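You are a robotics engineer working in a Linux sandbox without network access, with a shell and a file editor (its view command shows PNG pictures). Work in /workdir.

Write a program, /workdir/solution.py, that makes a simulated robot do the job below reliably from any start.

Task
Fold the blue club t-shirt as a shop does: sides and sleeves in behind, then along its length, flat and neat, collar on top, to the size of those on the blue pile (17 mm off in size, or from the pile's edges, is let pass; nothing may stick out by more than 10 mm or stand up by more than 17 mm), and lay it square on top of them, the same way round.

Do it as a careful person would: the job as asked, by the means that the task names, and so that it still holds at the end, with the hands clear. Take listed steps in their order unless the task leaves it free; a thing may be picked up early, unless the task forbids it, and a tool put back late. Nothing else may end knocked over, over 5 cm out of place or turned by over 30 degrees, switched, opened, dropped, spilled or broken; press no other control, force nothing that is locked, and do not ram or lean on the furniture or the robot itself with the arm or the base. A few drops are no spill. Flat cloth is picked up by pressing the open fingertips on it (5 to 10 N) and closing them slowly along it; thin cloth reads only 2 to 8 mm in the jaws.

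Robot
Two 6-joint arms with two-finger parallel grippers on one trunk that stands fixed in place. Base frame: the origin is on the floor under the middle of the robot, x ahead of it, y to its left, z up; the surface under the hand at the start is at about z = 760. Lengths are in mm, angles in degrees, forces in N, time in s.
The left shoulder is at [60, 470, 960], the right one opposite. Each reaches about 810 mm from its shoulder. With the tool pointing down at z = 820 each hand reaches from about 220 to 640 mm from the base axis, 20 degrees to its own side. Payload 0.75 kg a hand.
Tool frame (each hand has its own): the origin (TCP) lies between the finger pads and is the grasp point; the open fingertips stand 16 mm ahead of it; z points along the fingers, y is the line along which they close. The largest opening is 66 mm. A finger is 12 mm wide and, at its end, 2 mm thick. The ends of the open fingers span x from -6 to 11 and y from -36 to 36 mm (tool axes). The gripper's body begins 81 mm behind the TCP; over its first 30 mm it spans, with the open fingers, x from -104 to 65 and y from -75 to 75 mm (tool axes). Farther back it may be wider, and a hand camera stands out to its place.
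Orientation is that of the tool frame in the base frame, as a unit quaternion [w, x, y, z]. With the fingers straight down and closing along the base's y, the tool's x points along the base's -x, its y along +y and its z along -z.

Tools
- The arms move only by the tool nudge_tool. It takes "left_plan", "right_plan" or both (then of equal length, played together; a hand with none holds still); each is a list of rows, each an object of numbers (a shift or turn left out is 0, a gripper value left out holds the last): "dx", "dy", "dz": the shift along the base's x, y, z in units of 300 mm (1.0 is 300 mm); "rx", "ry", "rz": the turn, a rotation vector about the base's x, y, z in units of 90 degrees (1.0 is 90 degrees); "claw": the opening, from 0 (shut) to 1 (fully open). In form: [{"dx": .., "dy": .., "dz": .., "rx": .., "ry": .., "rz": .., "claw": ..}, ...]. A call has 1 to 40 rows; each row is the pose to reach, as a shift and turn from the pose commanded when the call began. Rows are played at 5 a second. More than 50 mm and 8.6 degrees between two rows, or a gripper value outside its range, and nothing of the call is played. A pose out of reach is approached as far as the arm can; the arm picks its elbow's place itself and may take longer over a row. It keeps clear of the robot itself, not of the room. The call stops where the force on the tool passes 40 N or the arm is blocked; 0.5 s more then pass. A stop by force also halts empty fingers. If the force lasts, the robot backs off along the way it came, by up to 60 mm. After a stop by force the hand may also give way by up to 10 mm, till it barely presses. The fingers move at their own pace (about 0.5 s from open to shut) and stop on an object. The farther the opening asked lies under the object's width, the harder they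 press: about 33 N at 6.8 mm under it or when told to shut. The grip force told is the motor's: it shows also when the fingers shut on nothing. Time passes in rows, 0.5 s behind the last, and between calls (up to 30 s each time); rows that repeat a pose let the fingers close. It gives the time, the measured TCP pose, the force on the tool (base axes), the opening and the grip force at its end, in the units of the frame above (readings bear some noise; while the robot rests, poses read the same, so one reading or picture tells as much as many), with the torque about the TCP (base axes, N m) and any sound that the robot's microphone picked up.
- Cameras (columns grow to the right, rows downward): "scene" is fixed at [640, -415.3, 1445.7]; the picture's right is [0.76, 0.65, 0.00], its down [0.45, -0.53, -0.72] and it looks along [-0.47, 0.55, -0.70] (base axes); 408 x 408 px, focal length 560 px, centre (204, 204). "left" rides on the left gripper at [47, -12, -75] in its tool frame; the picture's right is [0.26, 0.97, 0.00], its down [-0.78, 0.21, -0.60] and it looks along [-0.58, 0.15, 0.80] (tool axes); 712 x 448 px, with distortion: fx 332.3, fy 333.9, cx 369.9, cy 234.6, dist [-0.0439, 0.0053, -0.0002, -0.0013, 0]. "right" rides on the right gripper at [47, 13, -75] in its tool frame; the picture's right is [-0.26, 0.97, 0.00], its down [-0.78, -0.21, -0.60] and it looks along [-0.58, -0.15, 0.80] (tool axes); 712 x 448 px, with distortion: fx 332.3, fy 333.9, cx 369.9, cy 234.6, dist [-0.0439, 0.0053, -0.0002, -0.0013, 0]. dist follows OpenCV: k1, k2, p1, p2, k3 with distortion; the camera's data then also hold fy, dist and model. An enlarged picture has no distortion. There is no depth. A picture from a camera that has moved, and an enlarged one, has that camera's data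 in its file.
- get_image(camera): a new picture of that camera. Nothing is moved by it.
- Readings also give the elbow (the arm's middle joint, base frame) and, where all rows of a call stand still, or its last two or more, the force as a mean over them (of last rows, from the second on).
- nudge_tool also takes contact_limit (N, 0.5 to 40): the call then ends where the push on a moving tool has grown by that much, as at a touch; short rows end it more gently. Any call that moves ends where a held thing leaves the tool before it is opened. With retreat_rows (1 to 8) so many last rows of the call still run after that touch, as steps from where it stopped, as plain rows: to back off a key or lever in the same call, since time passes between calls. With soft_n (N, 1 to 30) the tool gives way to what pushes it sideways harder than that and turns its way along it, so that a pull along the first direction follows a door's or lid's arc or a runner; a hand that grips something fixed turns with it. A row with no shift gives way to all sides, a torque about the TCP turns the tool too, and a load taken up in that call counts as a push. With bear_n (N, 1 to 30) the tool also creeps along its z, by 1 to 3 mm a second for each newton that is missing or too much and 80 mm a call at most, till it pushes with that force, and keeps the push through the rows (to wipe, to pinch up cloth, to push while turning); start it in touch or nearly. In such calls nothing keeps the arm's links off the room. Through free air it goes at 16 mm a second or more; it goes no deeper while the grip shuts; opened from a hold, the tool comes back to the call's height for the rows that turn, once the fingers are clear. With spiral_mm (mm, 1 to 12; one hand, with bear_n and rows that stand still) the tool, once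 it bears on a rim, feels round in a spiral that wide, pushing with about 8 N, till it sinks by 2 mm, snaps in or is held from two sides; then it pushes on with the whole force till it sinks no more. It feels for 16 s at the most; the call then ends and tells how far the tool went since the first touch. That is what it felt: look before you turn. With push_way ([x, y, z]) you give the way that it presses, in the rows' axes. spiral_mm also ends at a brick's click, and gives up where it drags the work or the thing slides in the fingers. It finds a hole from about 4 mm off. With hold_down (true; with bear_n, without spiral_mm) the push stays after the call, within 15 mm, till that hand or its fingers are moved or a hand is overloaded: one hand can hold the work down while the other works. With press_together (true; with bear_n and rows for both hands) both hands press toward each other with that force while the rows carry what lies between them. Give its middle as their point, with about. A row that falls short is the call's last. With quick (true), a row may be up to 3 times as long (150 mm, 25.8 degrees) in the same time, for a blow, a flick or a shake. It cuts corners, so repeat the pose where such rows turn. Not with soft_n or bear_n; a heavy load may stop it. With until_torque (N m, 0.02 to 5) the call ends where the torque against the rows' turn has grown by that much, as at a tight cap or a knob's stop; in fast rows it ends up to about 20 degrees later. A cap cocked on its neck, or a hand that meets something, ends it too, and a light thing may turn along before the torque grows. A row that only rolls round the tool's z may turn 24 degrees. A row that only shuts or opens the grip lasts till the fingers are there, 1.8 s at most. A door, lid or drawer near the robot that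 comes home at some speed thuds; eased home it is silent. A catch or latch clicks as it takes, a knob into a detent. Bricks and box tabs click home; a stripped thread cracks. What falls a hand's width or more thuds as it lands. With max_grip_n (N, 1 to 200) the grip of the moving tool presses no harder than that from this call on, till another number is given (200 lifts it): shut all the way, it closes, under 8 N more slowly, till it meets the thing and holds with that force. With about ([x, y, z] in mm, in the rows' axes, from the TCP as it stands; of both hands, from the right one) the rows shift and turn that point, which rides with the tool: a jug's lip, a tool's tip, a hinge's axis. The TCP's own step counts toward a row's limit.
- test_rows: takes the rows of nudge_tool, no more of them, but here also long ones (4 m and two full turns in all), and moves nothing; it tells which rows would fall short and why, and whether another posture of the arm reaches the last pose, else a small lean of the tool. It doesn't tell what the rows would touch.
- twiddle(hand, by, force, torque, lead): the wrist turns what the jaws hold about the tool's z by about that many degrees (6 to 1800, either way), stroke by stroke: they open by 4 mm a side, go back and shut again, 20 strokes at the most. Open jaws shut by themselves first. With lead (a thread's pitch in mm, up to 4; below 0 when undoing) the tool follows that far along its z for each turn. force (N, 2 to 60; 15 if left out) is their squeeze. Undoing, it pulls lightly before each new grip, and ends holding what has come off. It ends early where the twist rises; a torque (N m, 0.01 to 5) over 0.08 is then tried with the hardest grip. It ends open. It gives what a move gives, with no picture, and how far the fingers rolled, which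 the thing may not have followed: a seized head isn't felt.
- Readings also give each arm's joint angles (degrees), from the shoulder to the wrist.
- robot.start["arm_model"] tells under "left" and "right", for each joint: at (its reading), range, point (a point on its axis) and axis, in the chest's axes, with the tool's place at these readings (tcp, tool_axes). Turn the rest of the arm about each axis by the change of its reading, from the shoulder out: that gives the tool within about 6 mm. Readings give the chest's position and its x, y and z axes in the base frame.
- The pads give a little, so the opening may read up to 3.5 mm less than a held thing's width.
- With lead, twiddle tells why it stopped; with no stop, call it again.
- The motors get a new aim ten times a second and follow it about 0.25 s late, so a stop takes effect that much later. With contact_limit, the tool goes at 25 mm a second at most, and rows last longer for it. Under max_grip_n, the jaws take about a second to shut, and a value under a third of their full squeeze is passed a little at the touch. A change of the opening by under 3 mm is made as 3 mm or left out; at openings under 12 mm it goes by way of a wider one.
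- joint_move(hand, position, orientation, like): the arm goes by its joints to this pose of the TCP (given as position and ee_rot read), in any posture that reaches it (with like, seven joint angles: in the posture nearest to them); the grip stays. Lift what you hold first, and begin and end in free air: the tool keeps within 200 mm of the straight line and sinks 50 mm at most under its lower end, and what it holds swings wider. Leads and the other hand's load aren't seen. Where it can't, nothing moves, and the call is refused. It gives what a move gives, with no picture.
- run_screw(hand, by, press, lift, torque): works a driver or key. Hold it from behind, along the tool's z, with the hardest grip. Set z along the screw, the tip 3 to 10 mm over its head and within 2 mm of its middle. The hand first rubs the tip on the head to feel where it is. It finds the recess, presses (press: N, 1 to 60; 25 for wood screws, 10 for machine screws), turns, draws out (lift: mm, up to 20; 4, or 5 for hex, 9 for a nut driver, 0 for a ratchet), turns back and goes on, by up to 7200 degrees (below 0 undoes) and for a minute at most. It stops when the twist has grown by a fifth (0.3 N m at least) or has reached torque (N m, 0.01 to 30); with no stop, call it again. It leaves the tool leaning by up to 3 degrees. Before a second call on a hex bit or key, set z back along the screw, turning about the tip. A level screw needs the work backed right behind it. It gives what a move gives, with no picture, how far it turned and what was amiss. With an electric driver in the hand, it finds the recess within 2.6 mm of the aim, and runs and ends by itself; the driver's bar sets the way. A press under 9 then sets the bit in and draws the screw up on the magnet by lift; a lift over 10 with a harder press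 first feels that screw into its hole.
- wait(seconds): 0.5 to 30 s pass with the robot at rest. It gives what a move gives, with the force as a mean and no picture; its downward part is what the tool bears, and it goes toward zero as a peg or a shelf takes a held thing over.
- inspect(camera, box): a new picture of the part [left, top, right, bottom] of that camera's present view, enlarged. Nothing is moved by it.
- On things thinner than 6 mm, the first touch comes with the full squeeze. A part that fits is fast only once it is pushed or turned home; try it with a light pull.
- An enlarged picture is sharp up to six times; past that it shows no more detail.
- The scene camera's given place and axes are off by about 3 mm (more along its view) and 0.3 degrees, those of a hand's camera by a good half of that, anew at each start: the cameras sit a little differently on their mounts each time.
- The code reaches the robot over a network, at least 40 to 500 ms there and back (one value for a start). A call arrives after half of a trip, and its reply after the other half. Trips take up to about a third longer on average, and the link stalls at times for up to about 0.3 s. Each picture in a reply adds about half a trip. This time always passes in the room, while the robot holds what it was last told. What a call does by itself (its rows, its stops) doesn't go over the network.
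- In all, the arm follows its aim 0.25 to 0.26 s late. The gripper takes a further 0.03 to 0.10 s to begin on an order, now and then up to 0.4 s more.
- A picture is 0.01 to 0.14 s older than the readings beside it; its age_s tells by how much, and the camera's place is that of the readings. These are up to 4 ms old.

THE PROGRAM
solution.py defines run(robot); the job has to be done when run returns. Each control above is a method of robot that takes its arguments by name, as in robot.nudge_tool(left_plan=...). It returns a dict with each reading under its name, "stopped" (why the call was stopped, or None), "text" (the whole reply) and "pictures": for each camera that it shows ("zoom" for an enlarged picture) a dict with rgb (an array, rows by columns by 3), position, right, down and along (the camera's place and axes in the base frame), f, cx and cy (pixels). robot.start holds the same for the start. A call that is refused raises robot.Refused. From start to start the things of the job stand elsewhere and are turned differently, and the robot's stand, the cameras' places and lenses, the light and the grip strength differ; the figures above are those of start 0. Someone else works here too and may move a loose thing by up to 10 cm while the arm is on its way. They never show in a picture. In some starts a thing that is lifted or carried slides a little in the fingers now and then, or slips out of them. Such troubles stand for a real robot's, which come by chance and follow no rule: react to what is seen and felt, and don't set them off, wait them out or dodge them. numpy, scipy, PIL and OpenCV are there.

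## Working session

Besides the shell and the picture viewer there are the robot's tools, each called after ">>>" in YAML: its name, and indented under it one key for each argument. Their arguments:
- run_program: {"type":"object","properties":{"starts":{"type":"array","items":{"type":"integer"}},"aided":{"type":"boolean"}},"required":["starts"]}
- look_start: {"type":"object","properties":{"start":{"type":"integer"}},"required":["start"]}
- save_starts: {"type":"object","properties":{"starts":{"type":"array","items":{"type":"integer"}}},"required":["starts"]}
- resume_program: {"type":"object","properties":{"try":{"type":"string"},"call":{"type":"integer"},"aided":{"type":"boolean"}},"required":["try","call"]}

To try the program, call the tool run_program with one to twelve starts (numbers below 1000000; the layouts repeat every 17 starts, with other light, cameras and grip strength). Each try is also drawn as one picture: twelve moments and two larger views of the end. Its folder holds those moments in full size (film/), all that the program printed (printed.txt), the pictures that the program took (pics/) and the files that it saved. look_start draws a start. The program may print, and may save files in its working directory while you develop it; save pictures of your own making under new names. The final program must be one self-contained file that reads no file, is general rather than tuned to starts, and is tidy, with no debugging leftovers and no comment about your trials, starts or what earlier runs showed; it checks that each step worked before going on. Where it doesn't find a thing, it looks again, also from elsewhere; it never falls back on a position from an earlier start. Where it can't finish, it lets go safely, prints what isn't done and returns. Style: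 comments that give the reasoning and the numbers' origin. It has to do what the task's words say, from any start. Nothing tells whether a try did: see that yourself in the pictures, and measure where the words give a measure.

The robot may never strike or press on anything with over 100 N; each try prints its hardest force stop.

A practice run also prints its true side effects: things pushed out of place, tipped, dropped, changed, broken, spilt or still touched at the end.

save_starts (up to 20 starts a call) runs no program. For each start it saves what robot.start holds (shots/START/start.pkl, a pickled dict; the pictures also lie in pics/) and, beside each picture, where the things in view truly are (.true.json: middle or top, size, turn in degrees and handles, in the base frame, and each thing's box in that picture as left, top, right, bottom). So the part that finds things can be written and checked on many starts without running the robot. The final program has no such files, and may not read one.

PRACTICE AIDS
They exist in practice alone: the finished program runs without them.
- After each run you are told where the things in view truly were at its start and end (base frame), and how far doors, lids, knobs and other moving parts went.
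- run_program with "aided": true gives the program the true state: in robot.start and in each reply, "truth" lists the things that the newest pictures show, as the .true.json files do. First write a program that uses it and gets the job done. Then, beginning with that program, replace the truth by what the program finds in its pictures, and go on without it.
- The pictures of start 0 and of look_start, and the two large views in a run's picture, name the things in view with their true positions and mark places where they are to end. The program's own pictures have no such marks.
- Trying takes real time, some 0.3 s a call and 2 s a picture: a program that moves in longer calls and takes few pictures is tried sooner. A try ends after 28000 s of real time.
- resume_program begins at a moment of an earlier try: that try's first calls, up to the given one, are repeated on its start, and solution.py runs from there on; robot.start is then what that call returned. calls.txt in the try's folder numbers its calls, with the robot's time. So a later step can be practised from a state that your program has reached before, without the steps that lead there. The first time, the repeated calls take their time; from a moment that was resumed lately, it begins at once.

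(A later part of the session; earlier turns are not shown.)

```bash
cd /workdir && cat src/a_head.py src/b_view.py src/c_arm.py
```

```text
import re
from contextlib import suppress

import numpy as np
import cv2
from scipy import ndimage
from scipy.optimize import least_squares
from scipy.spatial.transform import Rotation

HANDS = ("left", "right")
TABLE_Z = 760.0
UP = np.array([0.0, 0.0, 1.0])


def unit(v):
    v = np.asarray(v, float)
    return v / max(np.linalg.norm(v), 1e-9)


def norm(v):
    return float(np.linalg.norm(v))


def rot(vector):
    """Rotation matrix of a rotation vector in radians."""
    return cv2.Rodrigues(np.asarray(vector, float))[0]


def rotvec(matrix):
    return Rotation.from_matrix(matrix).as_rotvec()


def at(xy, height=0.0):
    """The point so far above the table."""
    return np.array([xy[0], xy[1], TABLE_Z + height])


def across(v):
    """A plane vector turned a quarter turn to the left."""
    return np.array([-v[1], v[0]])


def heading(degrees):
    return np.array([np.cos(np.radians(degrees)), np.sin(np.radians(degrees))])


def bearing(v):
    return float(np.degrees(np.arctan2(v[1], v[0])))


def wrap(degrees):
    return (degrees + 180.0) % 360.0 - 180.0


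def disc(radius):
    return cv2.getStructuringElement(cv2.MORPH_ELLIPSE, (2 * radius + 1,) * 2)


def grow(mask, radius):
    return cv2.dilate(mask.astype(np.uint8), disc(radius)) > 0


def shrink(mask, radius):
    return cv2.erode(mask.astype(np.uint8), disc(radius)) > 0


# ---------------------------------------------------------------- pictures

# Top views are drawn on one grid over the table: rows run along x, columns along y.
CELL = 1.5
GRID_ORIGIN = np.array([150.0, -810.0])
GRID_SHAPE = (520, 1000)

# Outlines of the fingers in the left camera, as tangents (right, down); the right
# camera is its mirror image. They are drawn a little wide, as the mounts vary.
OPEN_FINGERS = (
    [(-1.3, -0.27), (-0.30, -0.335), (-0.30, -0.21), (-0.90, 0.78), (-1.3, 0.78)],
    [(0.325, -0.175), (0.262, -0.07), (0.435, 0.78), (1.3, 0.78), (1.3, 0.30), (0.87, 0.13)],
)
SHUT_FINGERS = (
    [(0.01, -0.26), (-0.30, -0.13), (-0.52, -0.16), (-0.67, -0.07), (-0.79, 0.20), (-0.80, 0.38),
     (-1.1, 0.78), (1.0, 0.78), (0.91, 0.35), (0.82, 0.13), (0.46, 0.05)],
)


def to_cells(xy):
    """Table coordinates to (column, row) of the grid."""
    return ((np.asarray(xy, float)[..., :2] - GRID_ORIGIN) / CELL)[..., ::-1]


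def from_cells(cells):
    return np.asarray(cells, float)[..., ::-1] * CELL + GRID_ORIGIN


GRID_XY = from_cells(np.dstack(np.meshgrid(np.arange(GRID_SHAPE[1]),
                                           np.arange(GRID_SHAPE[0])))).astype(np.float32)


def blueness(rgb):
    """How much of a pixel's colour is blue over red, -1 to 1, whatever its brightness."""
    rgb = rgb.astype(np.float32)
    return (rgb[..., 2] - rgb[..., 0]) / (rgb[..., 2] + rgb[..., 0] + 16.0)


class View:
    """One picture with its camera; place and axes are corrected once it has been located."""

    def __init__(self, picture, camera, opening=None):
        self.camera = camera
        self.rgb = np.asarray(picture["rgb"])
        self.told_place = np.array(picture["position"], float)
        axes = np.array([picture["right"], picture["down"], picture["along"]], float).T
        self.told_axes = Rotation.from_matrix(axes).as_matrix()
        self.place, self.axes = self.told_place.copy(), self.told_axes.copy()
        self.focal = np.array([picture["f"], picture.get("fy", picture["f"])], float)
        self.centre = np.array([picture["cx"], picture["cy"]], float)
        self.dist = np.array(picture.get("dist", np.zeros(5)), float)
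        self.located = False
        self.clear = np.ones(self.rgb.shape[:2], np.uint8)
        if opening is not None:
            for outline in OPEN_FINGERS if opening > 60 else SHUT_FINGERS + OPEN_FINGERS * (opening > 12):
                outline = np.array(outline) * (1 if camera == "left" else -1, 1)
                cv2.fillPoly(self.clear, [np.int32(np.round(self.pixels(outline)))], 0)

    def pixels(self, tangents):
        x, y = tangents[..., 0], tangents[..., 1]
        k1, k2, p1, p2, k3 = self.dist.astype(x.dtype)
        r2 = np.minimum(x * x + y * y, 3.0)
        gain = 1 + r2 * (k1 + r2 * (k2 + r2 * k3))
        u = x * gain + 2 * p1 * x * y + p2 * (r2 + 2 * x * x)
        v = y * gain + 2 * p2 * x * y + p1 * (r2 + 2 * y * y)
        return np.stack([u, v], -1) * self.focal.astype(x.dtype) + self.centre.astype(x.dtype)

    def tangents(self, points):
        """Directions of base-frame points in the camera; points behind it land far outside."""
        points = np.asarray(points)
        local = (points - self.place.astype(points.dtype)) @ self.axes.astype(points.dtype)
        return np.where(local[..., 2:] > 5, local[..., :2] / np.maximum(local[..., 2:], 5), 3)

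    def project(self, points):
        return self.pixels(self.tangents(points))

    def rays(self, pixels):
        matrix = np.array([[self.focal[0], 0, self.centre[0]], [0, self.focal[1], self.centre[1]], [0, 0, 1]])
        flat = cv2.undistortPoints(np.asarray(pixels, float).reshape(-1, 1, 2), matrix, self.dist)[:, 0]
        return np.c_[flat, np.ones(len(flat))] @ self.axes.T

    def on_plane(self, pixels, height=0.0):
        rays = self.rays(pixels)
        return (self.place + rays * ((TABLE_Z + height - self.place[2]) / rays[:, 2:]))[:, :2]

    def from_above(self, height=0.0):
        """The picture redrawn on the grid: colours, what is seen, and mm per pixel there."""
        points = np.dstack([GRID_XY, np.full(GRID_SHAPE, TABLE_Z + height, np.float32)])
        uv = np.ascontiguousarray(self.project(points), np.float32)
        colours = cv2.remap(self.rgb, uv, None, cv2.INTER_LINEAR)
        seen = cv2.remap(self.clear * 255, uv, None, cv2.INTER_LINEAR) > 250
        offset = points - self.place.astype(np.float32)
        reach = np.linalg.norm(offset, axis=2)
        depth = np.maximum(offset @ self.axes[:, 2].astype(np.float32), 1)
        coarse = np.sqrt(depth ** 3 / max(self.place[2] - TABLE_Z - height, 1)) / self.focal[0]
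        return colours, seen & (reach < 4 * (self.place[2] - TABLE_Z)), coarse.astype(np.float32)

    def pattern(self):
        """The table cover's pattern from above, free of the lighting, and where it shows."""
        colours, seen, coarse = self.from_above()
        smooth = cv2.GaussianBlur(colours, (0, 0), 1.0)
        blue = shrink(blueness(smooth) > 0.15, 3)
        lit = cv2.blur(smooth.max(2), (9, 9)) > 14
        seen = shrink(seen & lit & ~grow(blue, 7), 1) & (coarse < 4.5)
        weight = seen.astype(np.float32)
        green = np.log(smooth[..., 1].astype(np.float32) + 12)
        mean = cv2.GaussianBlur(green * weight, (0, 0), 6) / (cv2.GaussianBlur(weight, (0, 0), 6) + 1e-6)
        return (green - mean) * weight, seen, coarse


def match_patches(pattern, seen, reference, known, search, half=14, most=110):
    """Pairs of table points that show the same piece of pattern in two top views."""
    size = (2 * half + 1,) * 2
    whole = cv2.blur(seen.astype(np.float32), size) > 0.97
    whole &= cv2.blur(pattern * pattern, size) > 0.08 ** 2
    whole &= cv2.blur(known.astype(np.float32), size) > 0.8
    margin = half + search
    whole[:margin] = whole[-margin - 1:] = whole[:, :margin] = whole[:, -margin - 1:] = False
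    stride = max(6, int(np.sqrt(whole.sum() / most)))
    pairs = []
    for row, col in np.argwhere(whole[::stride, ::stride]) * stride:
        patch = pattern[row - half:row + half + 1, col - half:col + half + 1]
        area = reference[row - margin:row + margin + 1, col - margin:col + margin + 1]
        score = cv2.matchTemplate(area, patch, cv2.TM_CCOEFF_NORMED)
        _, best, _, (u, v) = cv2.minMaxLoc(score)
        if best < 0.55 or not (0 < u < 2 * search and 0 < v < 2 * search):
            continue
        du = (score[v, u + 1] - score[v, u - 1]) / (2 * (2 * best - score[v, u + 1] - score[v, u - 1]) + 1e-9)
        dv = (score[v + 1, u] - score[v - 1, u]) / (2 * (2 * best - score[v + 1, u] - score[v - 1, u]) + 1e-9)
        pairs.append([(col, row), (col + u + du - search, row + v + dv - search)])
    return from_cells(np.array(pairs, float).reshape(-1, 2, 2))


def consistent(pairs, tolerance):
    """The pairs that one mapping between two views of a plane explains."""
    if len(pairs) < 8:
        return pairs[:0]
    _, good = cv2.findHomography(pairs[:, 0], pairs[:, 1], cv2.RANSAC, tolerance)
    good = np.zeros(len(pairs), bool) if good is None else good[:, 0] > 0
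    return pairs[good] if good.sum() >= max(8, 0.3 * len(pairs)) else pairs[:0]


def local_rays(view, xy):
    return (np.c_[xy, np.full(len(xy), TABLE_Z)] - view.place) @ view.axes


def hit_table(place, axes, rays):
    rays = rays @ axes.T
    return place[:2] + rays[:, :2] * ((TABLE_Z - place[2]) / rays[:, 2:])


class TableMap:
    """The pattern of the table cover as a map, on which every later picture is located.

    The arms' readings are degrees off, which is centimetres on the table; the
    pattern gives a camera's place to about a millimetre.
    """

    def __init__(self, views):
        for search, tolerance in ((40, 5.0), (10, 2.5), (4, 1.5)):
            links = self.adjust(views, search, tolerance)
        self.sum = np.zeros(GRID_SHAPE, np.float32)
        self.weight = np.zeros(GRID_SHAPE, np.float32)
        for view, count in zip(views, links):
            view.located = count >= 25
            if view.located:
                self.add(view)

    @staticmethod
    def adjust(views, search, tolerance):
        """Move all cameras till their pictures agree; the told poses are weak anchors."""
        tops = [view.pattern() for view in views]
        ties, links = [], np.zeros(len(views), int)
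        for i in range(len(views)):
            for j in range(i):
                pairs = consistent(match_patches(*tops[i][:2], *tops[j][:2], search, most=50), tolerance)
                if len(pairs):
                    ties.append((i, j, local_rays(views[i], pairs[:, 0]), local_rays(views[j], pairs[:, 1])))
                    links[[i, j]] += len(pairs)
        # Errors of the told poses as the robot's description gives them (mm, radians).
        slack = np.array([[3] * 3 + [0.005] * 3 if v.camera == "scene" else [7] * 3 + [0.07] * 3 for v in views])

        now = np.array([np.r_[v.place - v.told_place, rotvec(v.axes @ v.told_axes.T)] for v in views])

        def poses(x):
            moves = now + x.reshape(-1, 6) * slack
            return [(v.told_place + d[:3], rot(d[3:]) @ v.told_axes) for v, d in zip(views, moves)]

        def misfit(x):
            cameras = poses(x)
            gaps = [(hit_table(*cameras[i], a) - hit_table(*cameras[j], b)).ravel() for i, j, a, b in ties]
            return np.concatenate([gap / np.sqrt(1 + np.abs(gap)) for gap in gaps] + [x + (now / slack).ravel()])

        for view, pose in zip(views, poses(least_squares(misfit, np.zeros(now.size), max_nfev=15).x)):
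            view.place, view.axes = pose
        return links

    def add(self, view, only_new=False):
        pattern, seen, coarse = view.pattern()
        weight = seen / np.maximum(coarse, 1.0) ** 4
        if only_new:
            weight[self.weight > 0] *= 0.05
        self.sum += pattern * weight
        self.weight += weight

    def locate(self, view, search=30):
        """Correct a view's pose by the map; it keeps its predicted pose if too little pattern shows."""
        reference = self.sum / (self.weight + 1e-9)
        place, axes = view.place, view.axes
        slack = np.array([6.0] * 3 + [0.03] * 3)
        for reach, tolerance in ((search, 4.0), (5, 1.5)):
            pattern, seen, _ = view.pattern()
            pairs = consistent(match_patches(pattern, seen, reference, self.weight > 0, reach), tolerance)
            if len(pairs) < 12:
                view.place, view.axes = place, axes
                return False
            rays = local_rays(view, pairs[:, 0])

            def misfit(x):
                d = x * slack
                return np.r_[(hit_table(place + d[:3], rot(d[3:]) @ axes, rays) - pairs[:, 1]).ravel(), x]

            fit = least_squares(misfit, np.zeros(6))
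            view.place, view.axes = place + (fit.x * slack)[:3], rot((fit.x * slack)[3:]) @ axes
        view.located = True
        return True


def top_view(views, height=0.0):
    """One picture from above, each spot taken from the views that show it best."""
    total = np.zeros(GRID_SHAPE + (3,), np.float32)
    weights = np.zeros(GRID_SHAPE, np.float32)
    for view in views:
        colours, seen, coarse = view.from_above(height)
        inward = np.minimum(cv2.distanceTransform(seen.astype(np.uint8), cv2.DIST_L2, 3) / 15, 1)
        weight = inward ** 2 / np.maximum(coarse, 0.7) ** 6
        total += colours * weight[..., None]
        weights += weight
    return (total / (weights[..., None] + 1e-12)).astype(np.uint8), weights > 0


# ---------------------------------------------------------------- arms

TIP = np.array([2.5, 0.0, 16.0])   # middle of the fingertips in the tool frame
JAWS = 66.0
# From the fingertips, in tool axes: the gripper's cross-shaped body; with it the open fingers and the wrist.
BODY = np.array([(x, side * y, z) for x, y in ((-106, 40), (-25, 75), (25, 75), (63, 40))
                 for side in (1, -1) for z in (-97.0, -135.0)])
HAND = np.vstack([BODY, [(x, y, 0) for x in (-9, 9) for y in (-36, 36)],
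                  [(*heading(angle) * 52, -250) for angle in range(0, 360, 45)]])
WAYS = np.array([unit(np.r_[heading(angle), slope]) for angle in range(0, 360, 10) for slope in (-1, -0.4, 0, 0.4, 1)])
APART = 14.0      # the least gap between the hands; each may be some millimetres from where it is thought to be
MOST_TURN = 138.0   # of a hand from the way that its arm points; the wrist ends at 175, and leaning uses up some
# Friction holds the three big joints still while their aim is within this much of them.
PLAY = np.radians([0.27, 0.62, 0.55])
UPPER_ARM_KINK = 11.3   # the line shoulder-elbow leans this much more than the shoulder joint reads


def tool_axes(facing, lean=0.0):
    """Fingers level on the table; the tool leans by `lean` degrees, its tips toward `facing`.

    The hand camera looks toward `facing` too, and the fingers close across it.
    """
    angles = np.stack(np.broadcast_arrays(facing, np.negative(lean)), -1)
    return Rotation.from_euler("ZY", angles, degrees=True).as_matrix() * (-1, 1, -1)


def tipped(axes, way, degrees):
    """Tool axes leaned so much, with the tips toward `way`."""
    turns = np.multiply.outer(np.radians(degrees), np.r_[-across(heading(way)), 0])
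    return Rotation.from_rotvec(turns).as_matrix() @ axes


def gaps(left_tip, left_axes, right_tip, right_axes):
    """The gap between the hands for each pair from two stacks of tool axes, by the plane that parts them best."""
    left, right = (WAYS @ (tip[:, None] + axes @ HAND.T) for tip, axes in ((left_tip, left_axes), (right_tip, right_axes)))
    return (right.min(2) - left.max(2)[:, None]).max(2)
< truncated lines 344-431 >
...3], rot(lead[3:]) @ self.axes)

    def arrived(self, aim, offset, trust):
        """Learn from where a move has ended."""
        self.moves += 1
        self.aim = aim
        jacobian = self.jacobian(self.tcp, self.axes)
        gap = np.r_[aim.tip - self.tcp, rotvec(aim.axes @ self.axes.T)]
        self.offset = self.offset + trust * (gap - jacobian[:, :3] @ self.strain - self.offset)
        self.strain = np.clip(np.linalg.lstsq(jacobian, gap - offset, rcond=None)[0][:3], -PLAY, PLAY)
        self.rest = gap - jacobian[:, :3] @ self.strain

    def carried(self, pose, shift):
        """The pose shifted a little by the big joints alone, so that the wrist's play stays out of it."""
        jacobian = self.jacobian(self.tcp, self.axes)[:, :3]
        levers = jacobian[:3] + np.cross(jacobian[3:].T, self.axes @ TIP).T
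        turns = np.linalg.solve(levers.T @ levers + 30.0 ** 2 * np.eye(3), levers.T @ shift)
        return Pose(pose.tip + levers @ turns, rot(jacobian[3:] @ turns) @ pose.axes)

    def note(self, view):
        """Learn from a located picture how far the tool is from its reading."""
        turn = view.axes @ view.told_axes.T
        shift = view.place + turn @ (self.tcp - view.told_place) - self.tcp
        scale = np.array([2.0] * 3 + [0.012] * 3)   # how well a picture tells it (mm, radians)
        rows = self.jacobian(self.tcp, self.axes) / scale[:, None]
        self.sightings.append((self.tcp, self.moves, rows.T @ rows, rows.T @ (np.r_[shift, rotvec(turn)] / scale)))

    def error(self, tcp, axes):
        """Shift and turn from reading to truth, as joint offsets fitted to near and recent sightings."""
        if not self.sightings:
            return np.zeros(6)
        places, moves, normals, sides = map(np.array, zip(*self.sightings[-40:]))
        weights = (0.5 + np.linalg.norm(places - tcp, axis=1) / 100 + 0.3 * np.minimum(self.moves - moves, 3)) ** -2
        offsets = np.linalg.solve(np.eye(6) / 0.04 ** 2 + np.tensordot(weights, normals, 1), weights @ sides)
        return self.jacobian(tcp, axes) @ offsets

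    def truth_of(self, tcp, axes, opening=None):
        error = self.error(tcp, axes)
        axes = rot(error[3:]) @ axes
        return Pose(tcp + error[:3] + axes @ TIP, axes, opening)

    def reading_for(self, pose):
        """The reading at which the tool truly has this pose."""
        tcp = pose.tip - pose.axes @ TIP
        error = self.error(tcp, pose.axes)
        error = self.error(tcp - error[:3], rot(-error[3:]) @ pose.axes)
        return tcp - error[:3], rot(-error[3:]) @ pose.axes

    def spare(self, tip, axes):
        """Degrees (or mm of clearance) left to the nearest limit, for a stack of tool axes."""
        error = self.error(tip - axes[0] @ TIP, axes[0])
        pointing = axes[:, :, 2] @ rot(-error[3:]).T
        wrist = tip - error[:3] - axes @ TIP - pointing * self.hand - self.shoulder
        span, radius = np.linalg.norm(wrist, axis=1), np.linalg.norm(wrist[:, :2], axis=1)
        cosine = (self.upper ** 2 - self.fore ** 2 + span ** 2) / (2 * span * self.upper)
        upper = np.arctan2(radius, wrist[:, 2]) - np.arccos(np.minimum(cosine, 1))
        elbow = self.upper * np.c_[wrist[:, :2] * (np.sin(upper) / radius)[:, None], np.cos(upper)]
        forearm = (wrist - elbow) / self.fore
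        pitch = np.c_[-wrist[:, 1], wrist[:, 0], 0 * radius] / radius[:, None]
        ahead, aside, under = (np.sum(pointing * axis, 1) for axis in (forearm, pitch, np.cross(pitch, forearm)))
        bend, roll = np.degrees([np.arctan2(np.hypot(aside, under), ahead), np.arctan2(np.abs(aside), under)])
        body = tip + np.swapaxes(axes @ BODY.T, 1, 2)
        if self.pile is not None:
            over = np.abs(self.pile.local(body)) < (PILE_LENGTH / 2 + 25, PILE_WIDTH / 2 + 25)
            body[..., 2] -= PILE_TOP * over.all(2)
        clearance = body[..., 2].min(1) - TABLE_Z
        # The arms stand on a bench: a wrist must stay ahead of x = 203 or over z = 980, as test_rows tells.
        bench = np.maximum(*(wrist + self.shoulder - (203, 0, 980)).T[::2])
        # Kept in hand: 14 mm of stretch, 1.5 degrees at the shoulder, 6 at the wrist and 8 mm under the
        # gripper's body. Near the straight wrist, or bent upward from it, the forearm would roll over.
        return np.min([(self.upper + self.fore - 14 - span) / 5, self.most_bend - 6 - bend, clearance - 8,
                       self.most_shoulder - 1.5 - np.degrees(upper) + UPPER_ARM_KINK, bend - 20, 95 - roll, bench / 3], 0)

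    def leaned(self, pose):
        """The pose, leaned in the arm's plane no more than the arm needs to reach it, and what is then spare."""
        axes = tipped(pose.axes, bearing(pose.tip - self.shoulder), sorted(range(-60, 110), key=abs))
        spare = self.spare(pose.tip, axes)
        best = np.argmax(np.minimum(spare, 0))
        return Pose(pose.tip, axes[best], pose.opening), spare[best]

    def within_reach(self, pose):
        """The pose with the lean that it needs; if no lean will do, it is drawn in toward the shoulder."""
        inward = np.r_[unit((self.shoulder - pose.tip)[:2]), 0.0]
        for short in range(0, 300, 3):
            near, spare = self.leaned(pose.shifted(inward * short, pose.opening))
            if spare >= 0:
                break
        return near

    def upright(self, tip, opening=None, turn=0.0):
        """Fingers down at `tip`, turned so much from the way that the arm points."""
        return Pose(tip, tool_axes(bearing(tip - self.shoulder) + turn), opening)

    def gaze(self, point, turn, lean, distance):
        """The pose from which the left camera sees `point` between the open fingers; it leans more if it must."""
        sight = np.array([44.5, -12, -91]) + distance * np.array([-0.332, 0.083, 0.94])   # from the fingertips
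        for axes in tool_axes(bearing(point - self.shoulder) + turn, np.arange(lean, 70, 3.0)):
            if self.spare(point - axes @ sight, axes[None])[0] >= 0:
                break
        return Pose(point - axes @ sight, axes, JAWS)

    def halfway(self, first, second):
        """The pose between two others. The wrist can't roll round by the back, so it takes the long way."""
        middle = first.toward(second, 0.5)
        turns = [wrap(pose.facing() - bearing(pose.tip - self.shoulder)) for pose in (first, second)]
        return self.upright(middle.tip, middle.opening, np.mean(turns)) if np.ptp(turns) > 130 else middle

    def stances(self, tip, ridge, turns):
        """The best ways to stand at `tip` with both fingertips level, for a ridge of cloth that runs along
        `ridge`, the hand's turn being between the two `turns`: their faults, and their tool axes."""
        straight = bearing(tip - self.shoulder)
        turn, lean = np.mgrid[0:360:5, -52:53:4].reshape(2, -1)
        turn = wrap(turn + ridge - straight)
        axes = tool_axes(straight + turn, lean)
        fault = (wrap(2 * (straight + turn - ridge)) / 2) ** 2 + 0.1 * lean ** 2 + 0.005 * turn ** 2
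        fault[(self.spare(tip, axes) < 0.5) | (turn < turns[0]) | (turn > turns[1])] = np.inf
        best = np.argsort(fault)[:150]
        return fault[best], axes[best]


class Trouble(Exception):
    """A step has not worked; what lies on the table has to be looked at afresh."""


class Rig:
    """Both arms and their cameras."""

    def __init__(self, robot):
        self.robot = robot
        self.arms = {hand: Arm(hand, robot.start) for hand in HANDS}
        self.map = None

    def pose(self, hand):
        """Where the hand truly is."""
        arm = self.arms[hand]
        return arm.truth_of(arm.tcp, arm.axes, arm.opening)

    def send(self, rows, **options):
        """One call of the arms' tool; the rows are aims, for each hand."""
        arguments = {}
        for hand in rows[0]:
            start = self.arms[hand].aim
            arguments[hand + "_plan"] = plan = []
            for pose in (row[hand] for row in rows):
                values = np.r_[(pose.tip - start.tip) / 300, rotvec(pose.axes @ start.axes.T) / (np.pi / 2)]
                plan.append(dict(zip(("dx", "dy", "dz", "rx", "ry", "rz"), map(float, values))))
                if pose.opening is not None:
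                    plan[-1]["claw"] = float(np.clip(pose.opening / JAWS, 0, 1))
        reply = self.robot.nudge_tool(**arguments, **options)
        for arm in self.arms.values():
            arm.read(reply)
        return reply

    def play(self, plans, fine=False, **options):
        """Play rows of true poses, as many for each hand. Fine moves go on from the last one's error."""
        arms = {hand: self.arms[hand] for hand in plans}
        wanted = [{hand: Pose(*arms[hand].reading_for(pose), pose.opening) for hand, pose in zip(plans, poses)}
                  for poses in zip(*plans.values())]
        while wanted:
            offsets = {hand: arm.rest if fine else arm.offset for hand, arm in arms.items()}
            aims = [arm.aims_for([row[hand] for row in wanted], offsets[hand]) for hand, arm in arms.items()]
            rows, served, last = [], [], {hand: arm.aim for hand, arm in arms.items()}
            for index, poses in enumerate(zip(*aims)):   # no step may pass 50 mm or 8.6 degrees
                row = dict(zip(arms, poses))
                parts = max(last[hand].steps_to(row[hand], 49.5, 8.5) for hand in arms)
                rows += [{hand: last[hand].toward(row[hand], (i + 1) / parts) for hand in arms} for i in range(parts)]
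                served += [index] * (parts - 1) + [index + 1]
                last = row
            reply = self.send(rows[:40], **options)
            # A row that falls short is the call's last; that hand's aim is then as far as it has got.
            short = dict(re.findall(r"(left|right) hand out of reach[^:]*: row (\d+)", reply["text"]))
            end = min([len(rows), 40] + [int(row) for row in short.values()]) - 1
            done = max(served[end], served[end - 1] * (end > 0) + bool(short))
            for hand, arm in arms.items():
                aim = Pose(rows[end][hand].tip, rows[end][hand].axes)
                if reply["stopped"] or hand in short or norm(aim.tip - arm.tcp - offsets[hand][:3]) > 40:
                    aim = arm.likely_aim(reply["stopped"])
                # Only a free arm tells its usual error, and the first moves tell most.
                free = arm.opening > 20 and not fine and done == len(wanted)
                arm.arrived(aim, offsets[hand], max(0.25, 1 / (1.3 + arm.moves)) * free)
            if reply["stopped"]:
                raise Trouble("a move was stopped: %s" % reply["stopped"])
            goal, wanted = wanted[done - 1], wanted[done:]
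            if done and any(norm(goal[hand].tip - arm.tcp) > 45 for hand, arm in arms.items()):
                raise Trouble("an arm has fallen short")

    def reachable(self, poses, linked):
        """The poses as the arms can take them. Linked hands hold one cloth: where one falls short, both give way."""
        for _ in range(3):
            near = {hand: self.arms[hand].within_reach(pose) for hand, pose in poses.items()}
            short = max((near[hand].tip - poses[hand].tip for hand in poses), key=norm)
            if not linked or norm(short) < 1:
                break
            poses = {hand: pose.shifted(short, pose.opening) for hand, pose in poses.items()}
        if len(near) == 2:   # where the hands come close, the left one leans out of the way
            left, right = near["left"], near["right"]
            axes = tipped(left.axes, bearing(right.tip - left.tip), np.arange(0, 60, 2.0))
            room = np.minimum(gaps(left.tip, axes, right.tip, right.axes[None])[:, 0], APART)
            room[1:] += 5 * np.minimum(self.arms["left"].spare(left.tip, axes)[1:], 0)
            near["left"] = Pose(left.tip, axes[np.argmax(room)], left.opening)
            if room.max() < APART - 6: print('DBG close', room.max(), left.tip, right.tip)
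        return near

    def stances(self, grips):
        """Level poses for one hand or both, clear of each other; `grips` holds what Arm.stances takes."""
        faults, axes = zip(*(self.arms[hand].stances(*grip) for hand, grip in grips.items()))
        tips, fault = [grip[0] for grip in grips.values()], faults[0]
        if len(grips) == 2:
            fault = np.where(gaps(tips[0], axes[0], tips[1], axes[1]) < APART, np.inf, np.add.outer(*faults))
        if np.isinf(fault.min()):
            return None
        best = np.unravel_index(np.argmin(fault), fault.shape)
        return {hand: Pose(tip, stack[i]) for hand, tip, stack, i in zip(grips, tips, axes, best)}

    def go(self, *waypoints, step=42.0, turn=7.5, stay=0, linked=False, fine=False):
        """Lead the hands through waypoints (each a pose for every hand), leaning them as reach demands."""
        last, rows = {hand: self.pose(hand) for hand in waypoints[0]}, []
        for poses in waypoints:
            poses = self.reachable(poses, linked)
            middle = {hand: self.arms[hand].halfway(last[hand], poses[hand]) for hand in poses}
            count = max(middle[hand].steps_to(poses[hand], step / 2, turn / 2) for hand in poses)
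            for share in np.linspace(0, 2, count + 1)[1:]:
                ends = (last, middle, share) if share < 1 else (middle, poses, share - 1)
                rows.append(self.reachable({h: ends[0][h].toward(ends[1][h], ends[2]) for h in poses}, linked))
            last = poses
        self.play({hand: [row[hand] for row in rows + rows[-1:] * stay] for hand in last}, fine)

    def settle(self, tips, tolerance=2.0, tries=2):
        """Friction leaves the fingertips some millimetres off: move on by what is missing."""
        for _ in range(tries):
            plans = {}
            for hand, tip in tips.items():
                now = self.pose(hand)
                if norm(tip - now.tip) > tolerance:
                    plans[hand] = [self.arms[hand].carried(now, (tip - now.tip) * share) for share in (0.6, 1.0)]
            if not plans:
                break
            self.play(plans, fine=True)

    def grip(self, openings, **options):
        """Move the fingers alone."""
        self.send([{hand: self.arms[hand].aim.shifted(0, opening) for hand, opening in openings.items()}], **options)

    def view(self, hand, picture):
        """A hand camera's picture, with its pose as far as the arm's errors are known."""
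        arm = self.arms[hand]
        view = View(picture, hand, arm.opening)
        error = arm.error(arm.tcp, arm.axes)
        turn = rot(error[3:])
        view.place = arm.tcp + error[:3] + turn @ (view.told_place - arm.tcp)
        view.axes = turn @ view.told_axes
        return view

    def look(self, hand):
        view = self.view(hand, self.robot.get_image(camera=hand)["pictures"][hand])
        if self.map is not None and self.map.locate(view):
            self.arms[hand].note(view)
        return view
```

```bash
cd /workdir && sed -n 35,130p src/c_arm.py; cat src/d_sight.py
```

```text
    """The gap between the hands for each pair from two stacks of tool axes, by the plane that parts them best."""
    left, right = (WAYS @ (tip[:, None] + axes @ HAND.T) for tip, axes in ((left_tip, left_axes), (right_tip, right_axes)))
    return (right.min(2) - left.max(2)[:, None]).max(2)


class Pose:
    """Where the fingertips truly are to be, with the tool's axes and the opening in mm."""

    def __init__(self, tip, axes, opening=None):
        self.tip, self.axes, self.opening = np.array(tip, float), axes, opening

    def shifted(self, by, opening=None):
        return Pose(self.tip + by, self.axes, opening)

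    def facing(self):
        """The way that a ridge of cloth between the jaws runs, in degrees."""
        return bearing(-across(self.axes[:2, 1]))

    def steps_to(self, other, step, turn):
        angle = np.degrees(norm(rotvec(other.axes @ self.axes.T)))
        return int(np.ceil(max(1, norm(other.tip - self.tip) / step, angle / turn)))

    def toward(self, other, share):
        turn = rot(rotvec(other.axes @ self.axes.T) * share)
        opening = other.opening
        if opening is not None and self.opening is not None:
            opening = self.opening + (opening - self.opening) * share
        return Pose(self.tip + (other.tip - self.tip) * share, turn @ self.axes, opening)


class Arm:
    """One arm's geometry, and the gap between its readings and the truth."""

    def __init__(self, name, start):
        self.name = name
        model = start["arm_model"][name]
        points = np.array(model["point"]) + start["chest position"]
        self.shoulder = points[1]
        self.upper, self.fore = norm(points[3] - points[1]), norm(points[5] - points[3])
        self.hand = norm(np.array(model["tcp"]) + start["chest position"] - points[5])
        self.most_shoulder, self.most_bend = model["range"][1][1], model["range"][5][1]
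        self.sightings = []
        self.moves = 0
        self.pile = None                       # the frame of the one thing that stands in the way
        self.read(start)
        self.aim = Pose(self.tcp, self.axes)   # the robot's aim, as a reading
        self.strain = np.zeros(3)              # where in its play each big joint rests
        self.offset = np.zeros(6)              # the usual gap from reading to aim, play apart
        self.rest = np.zeros(6)                # that gap after the last move

    def read(self, reply):
        w, x, y, z = reply[self.name + "_ee_rot"]
        self.tcp = np.array(reply[self.name + "_position"], float)
        self.axes = Rotation.from_quat([x, y, z, w]).as_matrix()
        self.opening = reply[self.name + "_grip_width"]
        self.joints = reply[self.name + "_joint angles"]

    def jacobian(self, tcp, axes):
        """How the tool moves and turns with each of the six joints, elbow up."""
        wrist = tcp - axes[:, 2] * self.hand
        out = unit(wrist - self.shoulder)
        span = min(norm(wrist - self.shoulder), self.upper + self.fore - 0.1)
        pitch = unit([-out[1], out[0], 0.0])
        along = (self.upper ** 2 - self.fore ** 2 + span ** 2) / (2 * span)
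        elbow = self.shoulder + out * along + np.cross(out, pitch) * np.sqrt(self.upper ** 2 - along ** 2)
        forearm = unit(wrist - elbow)
        bend = np.cross(forearm, axes[:, 2])
        bend = unit(bend * np.sign(bend @ pitch + 0.3 * norm(bend)) + 0.05 * pitch)
        points = np.array([self.shoulder, self.shoulder, elbow, wrist, wrist, wrist])
        directions = np.array([UP, pitch, pitch, forearm, bend, axes[:, 2]])
        return np.vstack([np.cross(directions, tcp - points).T, directions.T])

    def aims_for(self, readings, offset):
        """Aims that bring the tool to these readings: each joint is led on by its play."""
        aims, last = [], self.tcp - self.axes[:, 2] * self.hand
        for pose in readings:
            jacobian = self.jacobian(pose.tip, pose.axes)[:, :3]
            wrist = pose.tip - pose.axes[:, 2] * self.hand
            levers = jacobian[:3] + np.cross(jacobian[3:].T, wrist - pose.tip).T
            turns = np.linalg.solve(levers.T @ levers + 10.0 ** 2 * np.eye(3), levers.T @ (wrist - last))
            moving = np.abs(turns) * np.linalg.norm(levers, axis=0) > 0.7
            self.strain = np.where(moving, PLAY * np.sign(turns), self.strain)
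            lead = jacobian @ self.strain + offset
            aims.append(Pose(pose.tip + lead[:3], rot(lead[3:]) @ pose.axes, pose.opening))
            last = wrist
        return aims

    def likely_aim(self, stopped):
        """The robot's aim after a move that has ended early; a stop puts it back at the tool."""
        lead = (self.jacobian(self.tcp, self.axes)[:, :3] @ self.strain + self.offset) * (not stopped)
        return Pose(self.tcp + lead[:3], rot(lead[3:]) @ self.axes)

    def arrived(self, aim, offset, trust):
        """Learn from where a move has ended."""
        self.moves += 1
        self.aim = aim

# ---------------------------------------------------------------- what lies on the table

BLUE = 0.15   # the shirts' blueness is over 0.3 even in shade; that of the cover and the print is under 0.05

# Shapes are in mm: (toward the collar, to the left of that). The pile's were measured on its top shirt.
PILE_TOP = 42.0
PILE_LENGTH, PILE_WIDTH = 222.0, 180.0


def mirrored(half):
    """A whole outline from its left half."""
    half = np.array(half, float)
    return np.vstack([half, half[::-1] * (1, -1)])


PILE_OUTLINE = mirrored([(-110, 70), (-102, 83), (-75, 87), (80, 90), (90, 84), (99, 61), (108, 50), (98, 20)])
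PILE_PRINT = mirrored([(-80, 12), (-55, 12), (2, 36)])


def cells_in(polygon):
    mask = np.zeros(GRID_SHAPE, np.uint8)
    cv2.fillPoly(mask, [np.int32(np.round(to_cells(polygon) * 8))], 1, shift=3)
    return mask > 0


def sample(image, xy):
    """Values of a top view at table points."""
    cells = to_cells(xy)
    return ndimage.map_coordinates(image.astype(np.float32), [cells[..., 1], cells[..., 0]], order=1, mode="nearest")


def depth_in(mask):
    """Distance from the mask's rim in mm, positive inside."""
    inside, outside = (cv2.distanceTransform(m.astype(np.uint8), cv2.DIST_L2, 5) for m in (mask, ~mask))
    return np.where(mask, inside - 0.5, 0.5 - outside) * CELL


def largest_part(mask):
    count, labels, stats, _ = cv2.connectedComponentsWithStats(mask.astype(np.uint8))
    return labels == 1 + np.argmax(stats[1:, cv2.CC_STAT_AREA]) if count > 1 else mask


def along_rim(polygon, spacing=6.0):
    """Evenly spaced points on a polygon."""
    pieces = zip(polygon, np.roll(polygon, -1, 0))
    return np.vstack([np.linspace(a, b, max(1, int(norm(b - a) / spacing)), endpoint=False) for a, b in pieces])


class Frame:
    """A place on the table with a heading in degrees."""

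    def __init__(self, origin, angle):
        self.origin, self.angle = np.array(origin, float), float(angle)
        self.axes = np.array([heading(angle), across(heading(angle))])

    def __call__(self, points):
        return self.origin + np.asarray(points, float) @ self.axes

    def local(self, xy):
        return (np.asarray(xy, float)[..., :2] - self.origin) @ self.axes.T


def search_shape(evidence, polygons, rim):
    """The frame in which a shape (an outline, then its holes) covers most of the evidence (-1 to 1) and
    least of it lies just outside the points of its `rim`; with the share that agrees."""
    coarse = 4
    small = cv2.resize(evidence.astype(np.float32), None, fx=1 / coarse, fy=1 / coarse, interpolation=cv2.INTER_AREA)
    size, middle = CELL * coarse, (polygons[0].min(0) + polygons[0].max(0)) / 2
    half = int(np.linalg.norm(polygons[0] - middle, axis=1).max() / size) + 6
    best = (-np.inf, None)
    for angle in range(0, 360, 4):
        turned = Frame((half, half), angle)
        body, band = np.zeros((2, 2 * half + 1, 2 * half + 1), np.uint8)
        cv2.fillPoly(body, [np.int32(np.round(turned((p - middle) / size)[:, ::-1] * 8)) for p in polygons], 1, shift=3)
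        band[tuple(np.int32(np.round(turned((rim - middle) / size))).T)] = 1
        weights = np.float32(np.where(grow(band, 3), 2.0 * body - 1, 0.3 * body))
        scores = cv2.filter2D(small, -1, weights / np.abs(weights).sum(), borderType=cv2.BORDER_CONSTANT)
        _, score, _, cell = cv2.minMaxLoc(scores)
        if score > best[0]:
            place = Frame(from_cells((np.array(cell) + 0.5) * coarse - 0.5), angle)
            best = (score, Frame(place(-middle), angle))
    return best


def snap(frame, points, mask, seen, scale=3.0):
    """Move a frame till its points lie on the mask's rim; points far from the rim count little."""
    depth, known = depth_in(mask), shrink(seen, 3)

    def moved(x):
        return Frame(frame.origin + x[:2] * 10, frame.angle + x[2] * 3)

    points = points[sample(known, frame(points)) > 0.5]
    if len(points) < 10:
        return frame
    return moved(least_squares(lambda x: sample(depth, moved(x)(points)), np.zeros(3), loss="cauchy",
                               f_scale=scale, diff_step=None, x_scale=1.0, jac="3-point").x)


def table_edge(views):
    """The x at which the red cover begins; the table's edge runs along y."""
    colours, seen = top_view(views)
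    colours = colours.astype(np.float32) + 5
    red = (colours[..., 0] > 2 * colours[..., 1]) & (colours[..., 0] > 1.6 * colours[..., 2])
    middle = np.abs(GRID_XY[0, :, 1] - 150) < 350
    share = red[:, middle].sum(1) / np.maximum(seen[:, middle].sum(1), 50)
    covered = np.flatnonzero(ndimage.minimum_filter1d(share, 15, origin=-7) > 0.04)
    if not len(covered):
        raise Trouble("the table's edge is not in view")
    return float(GRID_XY[covered[0], 0, 0])


def blue_in(views, height):
    """Where the views show blue at this height, and where they show anything."""
    colours, seen = top_view(views, height)
    return (blueness(cv2.GaussianBlur(colours, (0, 0), 0.8)) > BLUE) & seen, seen


def find_pile(views):
    """The frame of the pile's top shirt, by its outline and its print; None if it is not in view."""
    blue, seen = blue_in(views, PILE_TOP - 5)
    score, frame = search_shape(2.0 * blue - seen, [PILE_OUTLINE, PILE_PRINT], np.vstack([along_rim(PILE_OUTLINE), along_rim(PILE_PRINT)]))
    print('DBG pile score', round(score, 2))
    if score < 0.55:
        return None
    solid = ndimage.binary_fill_holes(shrink(grow(blue, 5), 5))
    return snap(frame, along_rim(PILE_OUTLINE), solid, seen)


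class Sight:
    """The loose shirt from above: its outline, and its print."""

    def __init__(self, views, pile, height=6.0):
        self.views, self.height = views, height
        votes = np.zeros(GRID_SHAPE, np.float32)
        self.seen = np.zeros(GRID_SHAPE, bool)
        for view in views:
            colours, seen, coarse = view.from_above(height)
            if pile is not None:
                seen &= ~self.behind(pile, view, height)
            tint = blueness(cv2.GaussianBlur(colours, (0, 0), 0.8))
            # A raised fold hides the cover from one side only, so red that is seen outweighs blue.
            # Grey may be cover, but also print, deep shade or an arm.
            light = colours.max(2)
            blue = tint > BLUE * np.clip(light / 70, 0.35, 1)   # in deep shade all colours fade
            vote = np.where(blue, 1.0, np.where(tint < -0.25, -4.0, -0.9 * (light > 60)))
            votes += seen * vote / np.maximum(coarse, 0.7) ** 3
            self.seen |= seen
        self.blue = grow(shrink(votes > 0, 1), 1)
        # The print is white: gaps of its size within the blue are cloth too.
        self.cloth = ndimage.binary_fill_holes(largest_part(shrink(grow(self.blue, 4), 4)))
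        self.area = self.cloth.sum() * CELL ** 2
        self.points = GRID_XY[self.cloth].astype(float)
        self.depth = depth_in(self.cloth)

    @staticmethod
    def behind(pile, view, height):
        """The cells that the pile hides from a camera; its lower shirt may stand out by 15 mm."""
        corners = pile(mirrored([(-PILE_LENGTH / 2 - 12, PILE_WIDTH / 2 + 15), (PILE_LENGTH / 2 + 15, PILE_WIDTH / 2 + 15)]))
        above = view.place[2] - TABLE_Z
        shadow = view.place[:2] + (corners - view.place[:2]) * (above - height) / (above - PILE_TOP)
        return cells_in(cv2.convexHull(np.float32(np.vstack([corners, shadow])))[:, 0])

    def tip(self, way, inset=15.0):
        """The spot just inside the cloth's farthest end in this direction, and the way that end points."""
        inner = self.points[sample(self.depth, self.points) > 4]
        end = inner[np.argmax(inner @ way)]
        near = self.points[np.linalg.norm(self.points - end, axis=1) < 40]
        out = unit(end - near.mean(0))
        return end - out * (inset - 5), out

    def corner(self, near, out, radius):
        """The cloth's corner that points toward `out`, within `radius` of `near`; None if there is none."""
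        inner = self.points[sample(self.depth, self.points) > 3]
        inner = inner[np.linalg.norm(inner - near, axis=1) < radius + 8]
        corner = inner[np.argmax(inner @ out)] + out * 4 if len(inner) else None
        return corner if len(inner) and norm(corner - near) < radius else None

    def ends(self):
        """The two tips that lie farthest apart, the left one first."""
        hull = cv2.convexHull(np.float32(self.points))[:, 0].astype(float)
        gaps = hull[:, None] - hull
        way = unit(gaps[np.unravel_index(np.argmax(np.linalg.norm(gaps, axis=2)), gaps.shape[:2])])
        way = way * np.sign(way[1] or 1)
        return self.tip(way), self.tip(-way)

    def reach(self, point, way, most=70.0):
        """How far the cloth goes on from a point in this direction; negative if it ends before the point."""
        steps = np.arange(-most, most, 0.5)
        inside = sample(self.depth, point + np.outer(steps, way)) > 0
        return float(steps[np.flatnonzero(inside)[-1]]) if inside.any() else -most

    def agrees(self, view, pile, spot):
        """Whether a closer picture still shows the cloth round this spot where it was."""
        close = Sight([view], pile)
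        zone = close.seen & self.seen & (np.linalg.norm(GRID_XY - spot[:2].astype(np.float32), axis=2) < 90)
        wrong = zone & ((close.blue & (self.depth < -14)) | (~close.blue & shrink(self.blue, 8)))
        return wrong.sum() < 0.12 * zone.sum() + 30


# The shirt as it lies flat, from the middle of its hem; measured on pictures of it.
SHIRT = mirrored([(0, 157), (242, 159), (236, 200), (315, 248), (372, 165), (408, 72), (424, 53), (412, 35)])
SHIRT_PRINT = mirrored([(200, 55), (228, 55), (322, 45)])
SHIRT_LENGTH, SHIRT_SIDE = 424.0, 157.0
SLEEVE_TIP = SHIRT[3]


def cut(polygon, point, away):
    """What is left of a polygon when all beyond `point`, in the direction `away`, is taken off."""
    beyond = (polygon - point) @ np.asarray(away, float)
    kept = []
    for a, b, over_a, over_b in zip(polygon, np.roll(polygon, -1, 0), beyond, np.roll(beyond, -1)):
        if over_a <= 0:
            kept.append(a)
        if over_a * over_b < 0:
            kept.append(a + (b - a) * over_a / (over_a - over_b))
    return np.array(kept)


def between(left, right):
    """The shirt between two lines along it."""
    return cut(cut(SHIRT, (0, left), (0, 1)), (0, right), (0, -1))


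class Lie:
    """Where a flat part of the shirt lies. Only its true edges are fitted, unless it is `whole`."""

    def __init__(self, sight, part, whole=False):
        rim = along_rim(part)
        rim = rim[[whole or cv2.pointPolygonTest(np.float32(SHIRT), tuple(point), True) < 1.5 for point in rim]]
        _, frame = search_shape(2.0 * sight.cloth - sight.seen, [part], rim)
        self.frame = frame = snap(frame, rim, sight.cloth, sight.seen)
        self.misfit = float(np.minimum(np.abs(sample(sight.depth, frame(rim))), 15).mean())
        # Only the front bears a print.
        self.front = (cells_in(frame(SHIRT_PRINT)) & sight.cloth & ~sight.blue).sum() * CELL ** 2 > 200


def flat_side(sight):
    """The lie of a sleeve with its shoulder and the collar, and its side (1 or -1); None if none lies flat."""
    part = np.vstack([SHIRT[1:11], [(380, -60), (330, 10), (260, 110)]])
    lie, side = min(((Lie(sight, part * (1, side)), side) for side in (1, -1)), key=lambda known: known[0].misfit)
    print('DBG side', round(lie.misfit, 1), side, lie.front, round(lie.frame.angle))
    return (lie, side) if lie.misfit < 3.8 else None   # mm; true fits are off by 1 to 3.5, false ones by 4 and more
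```

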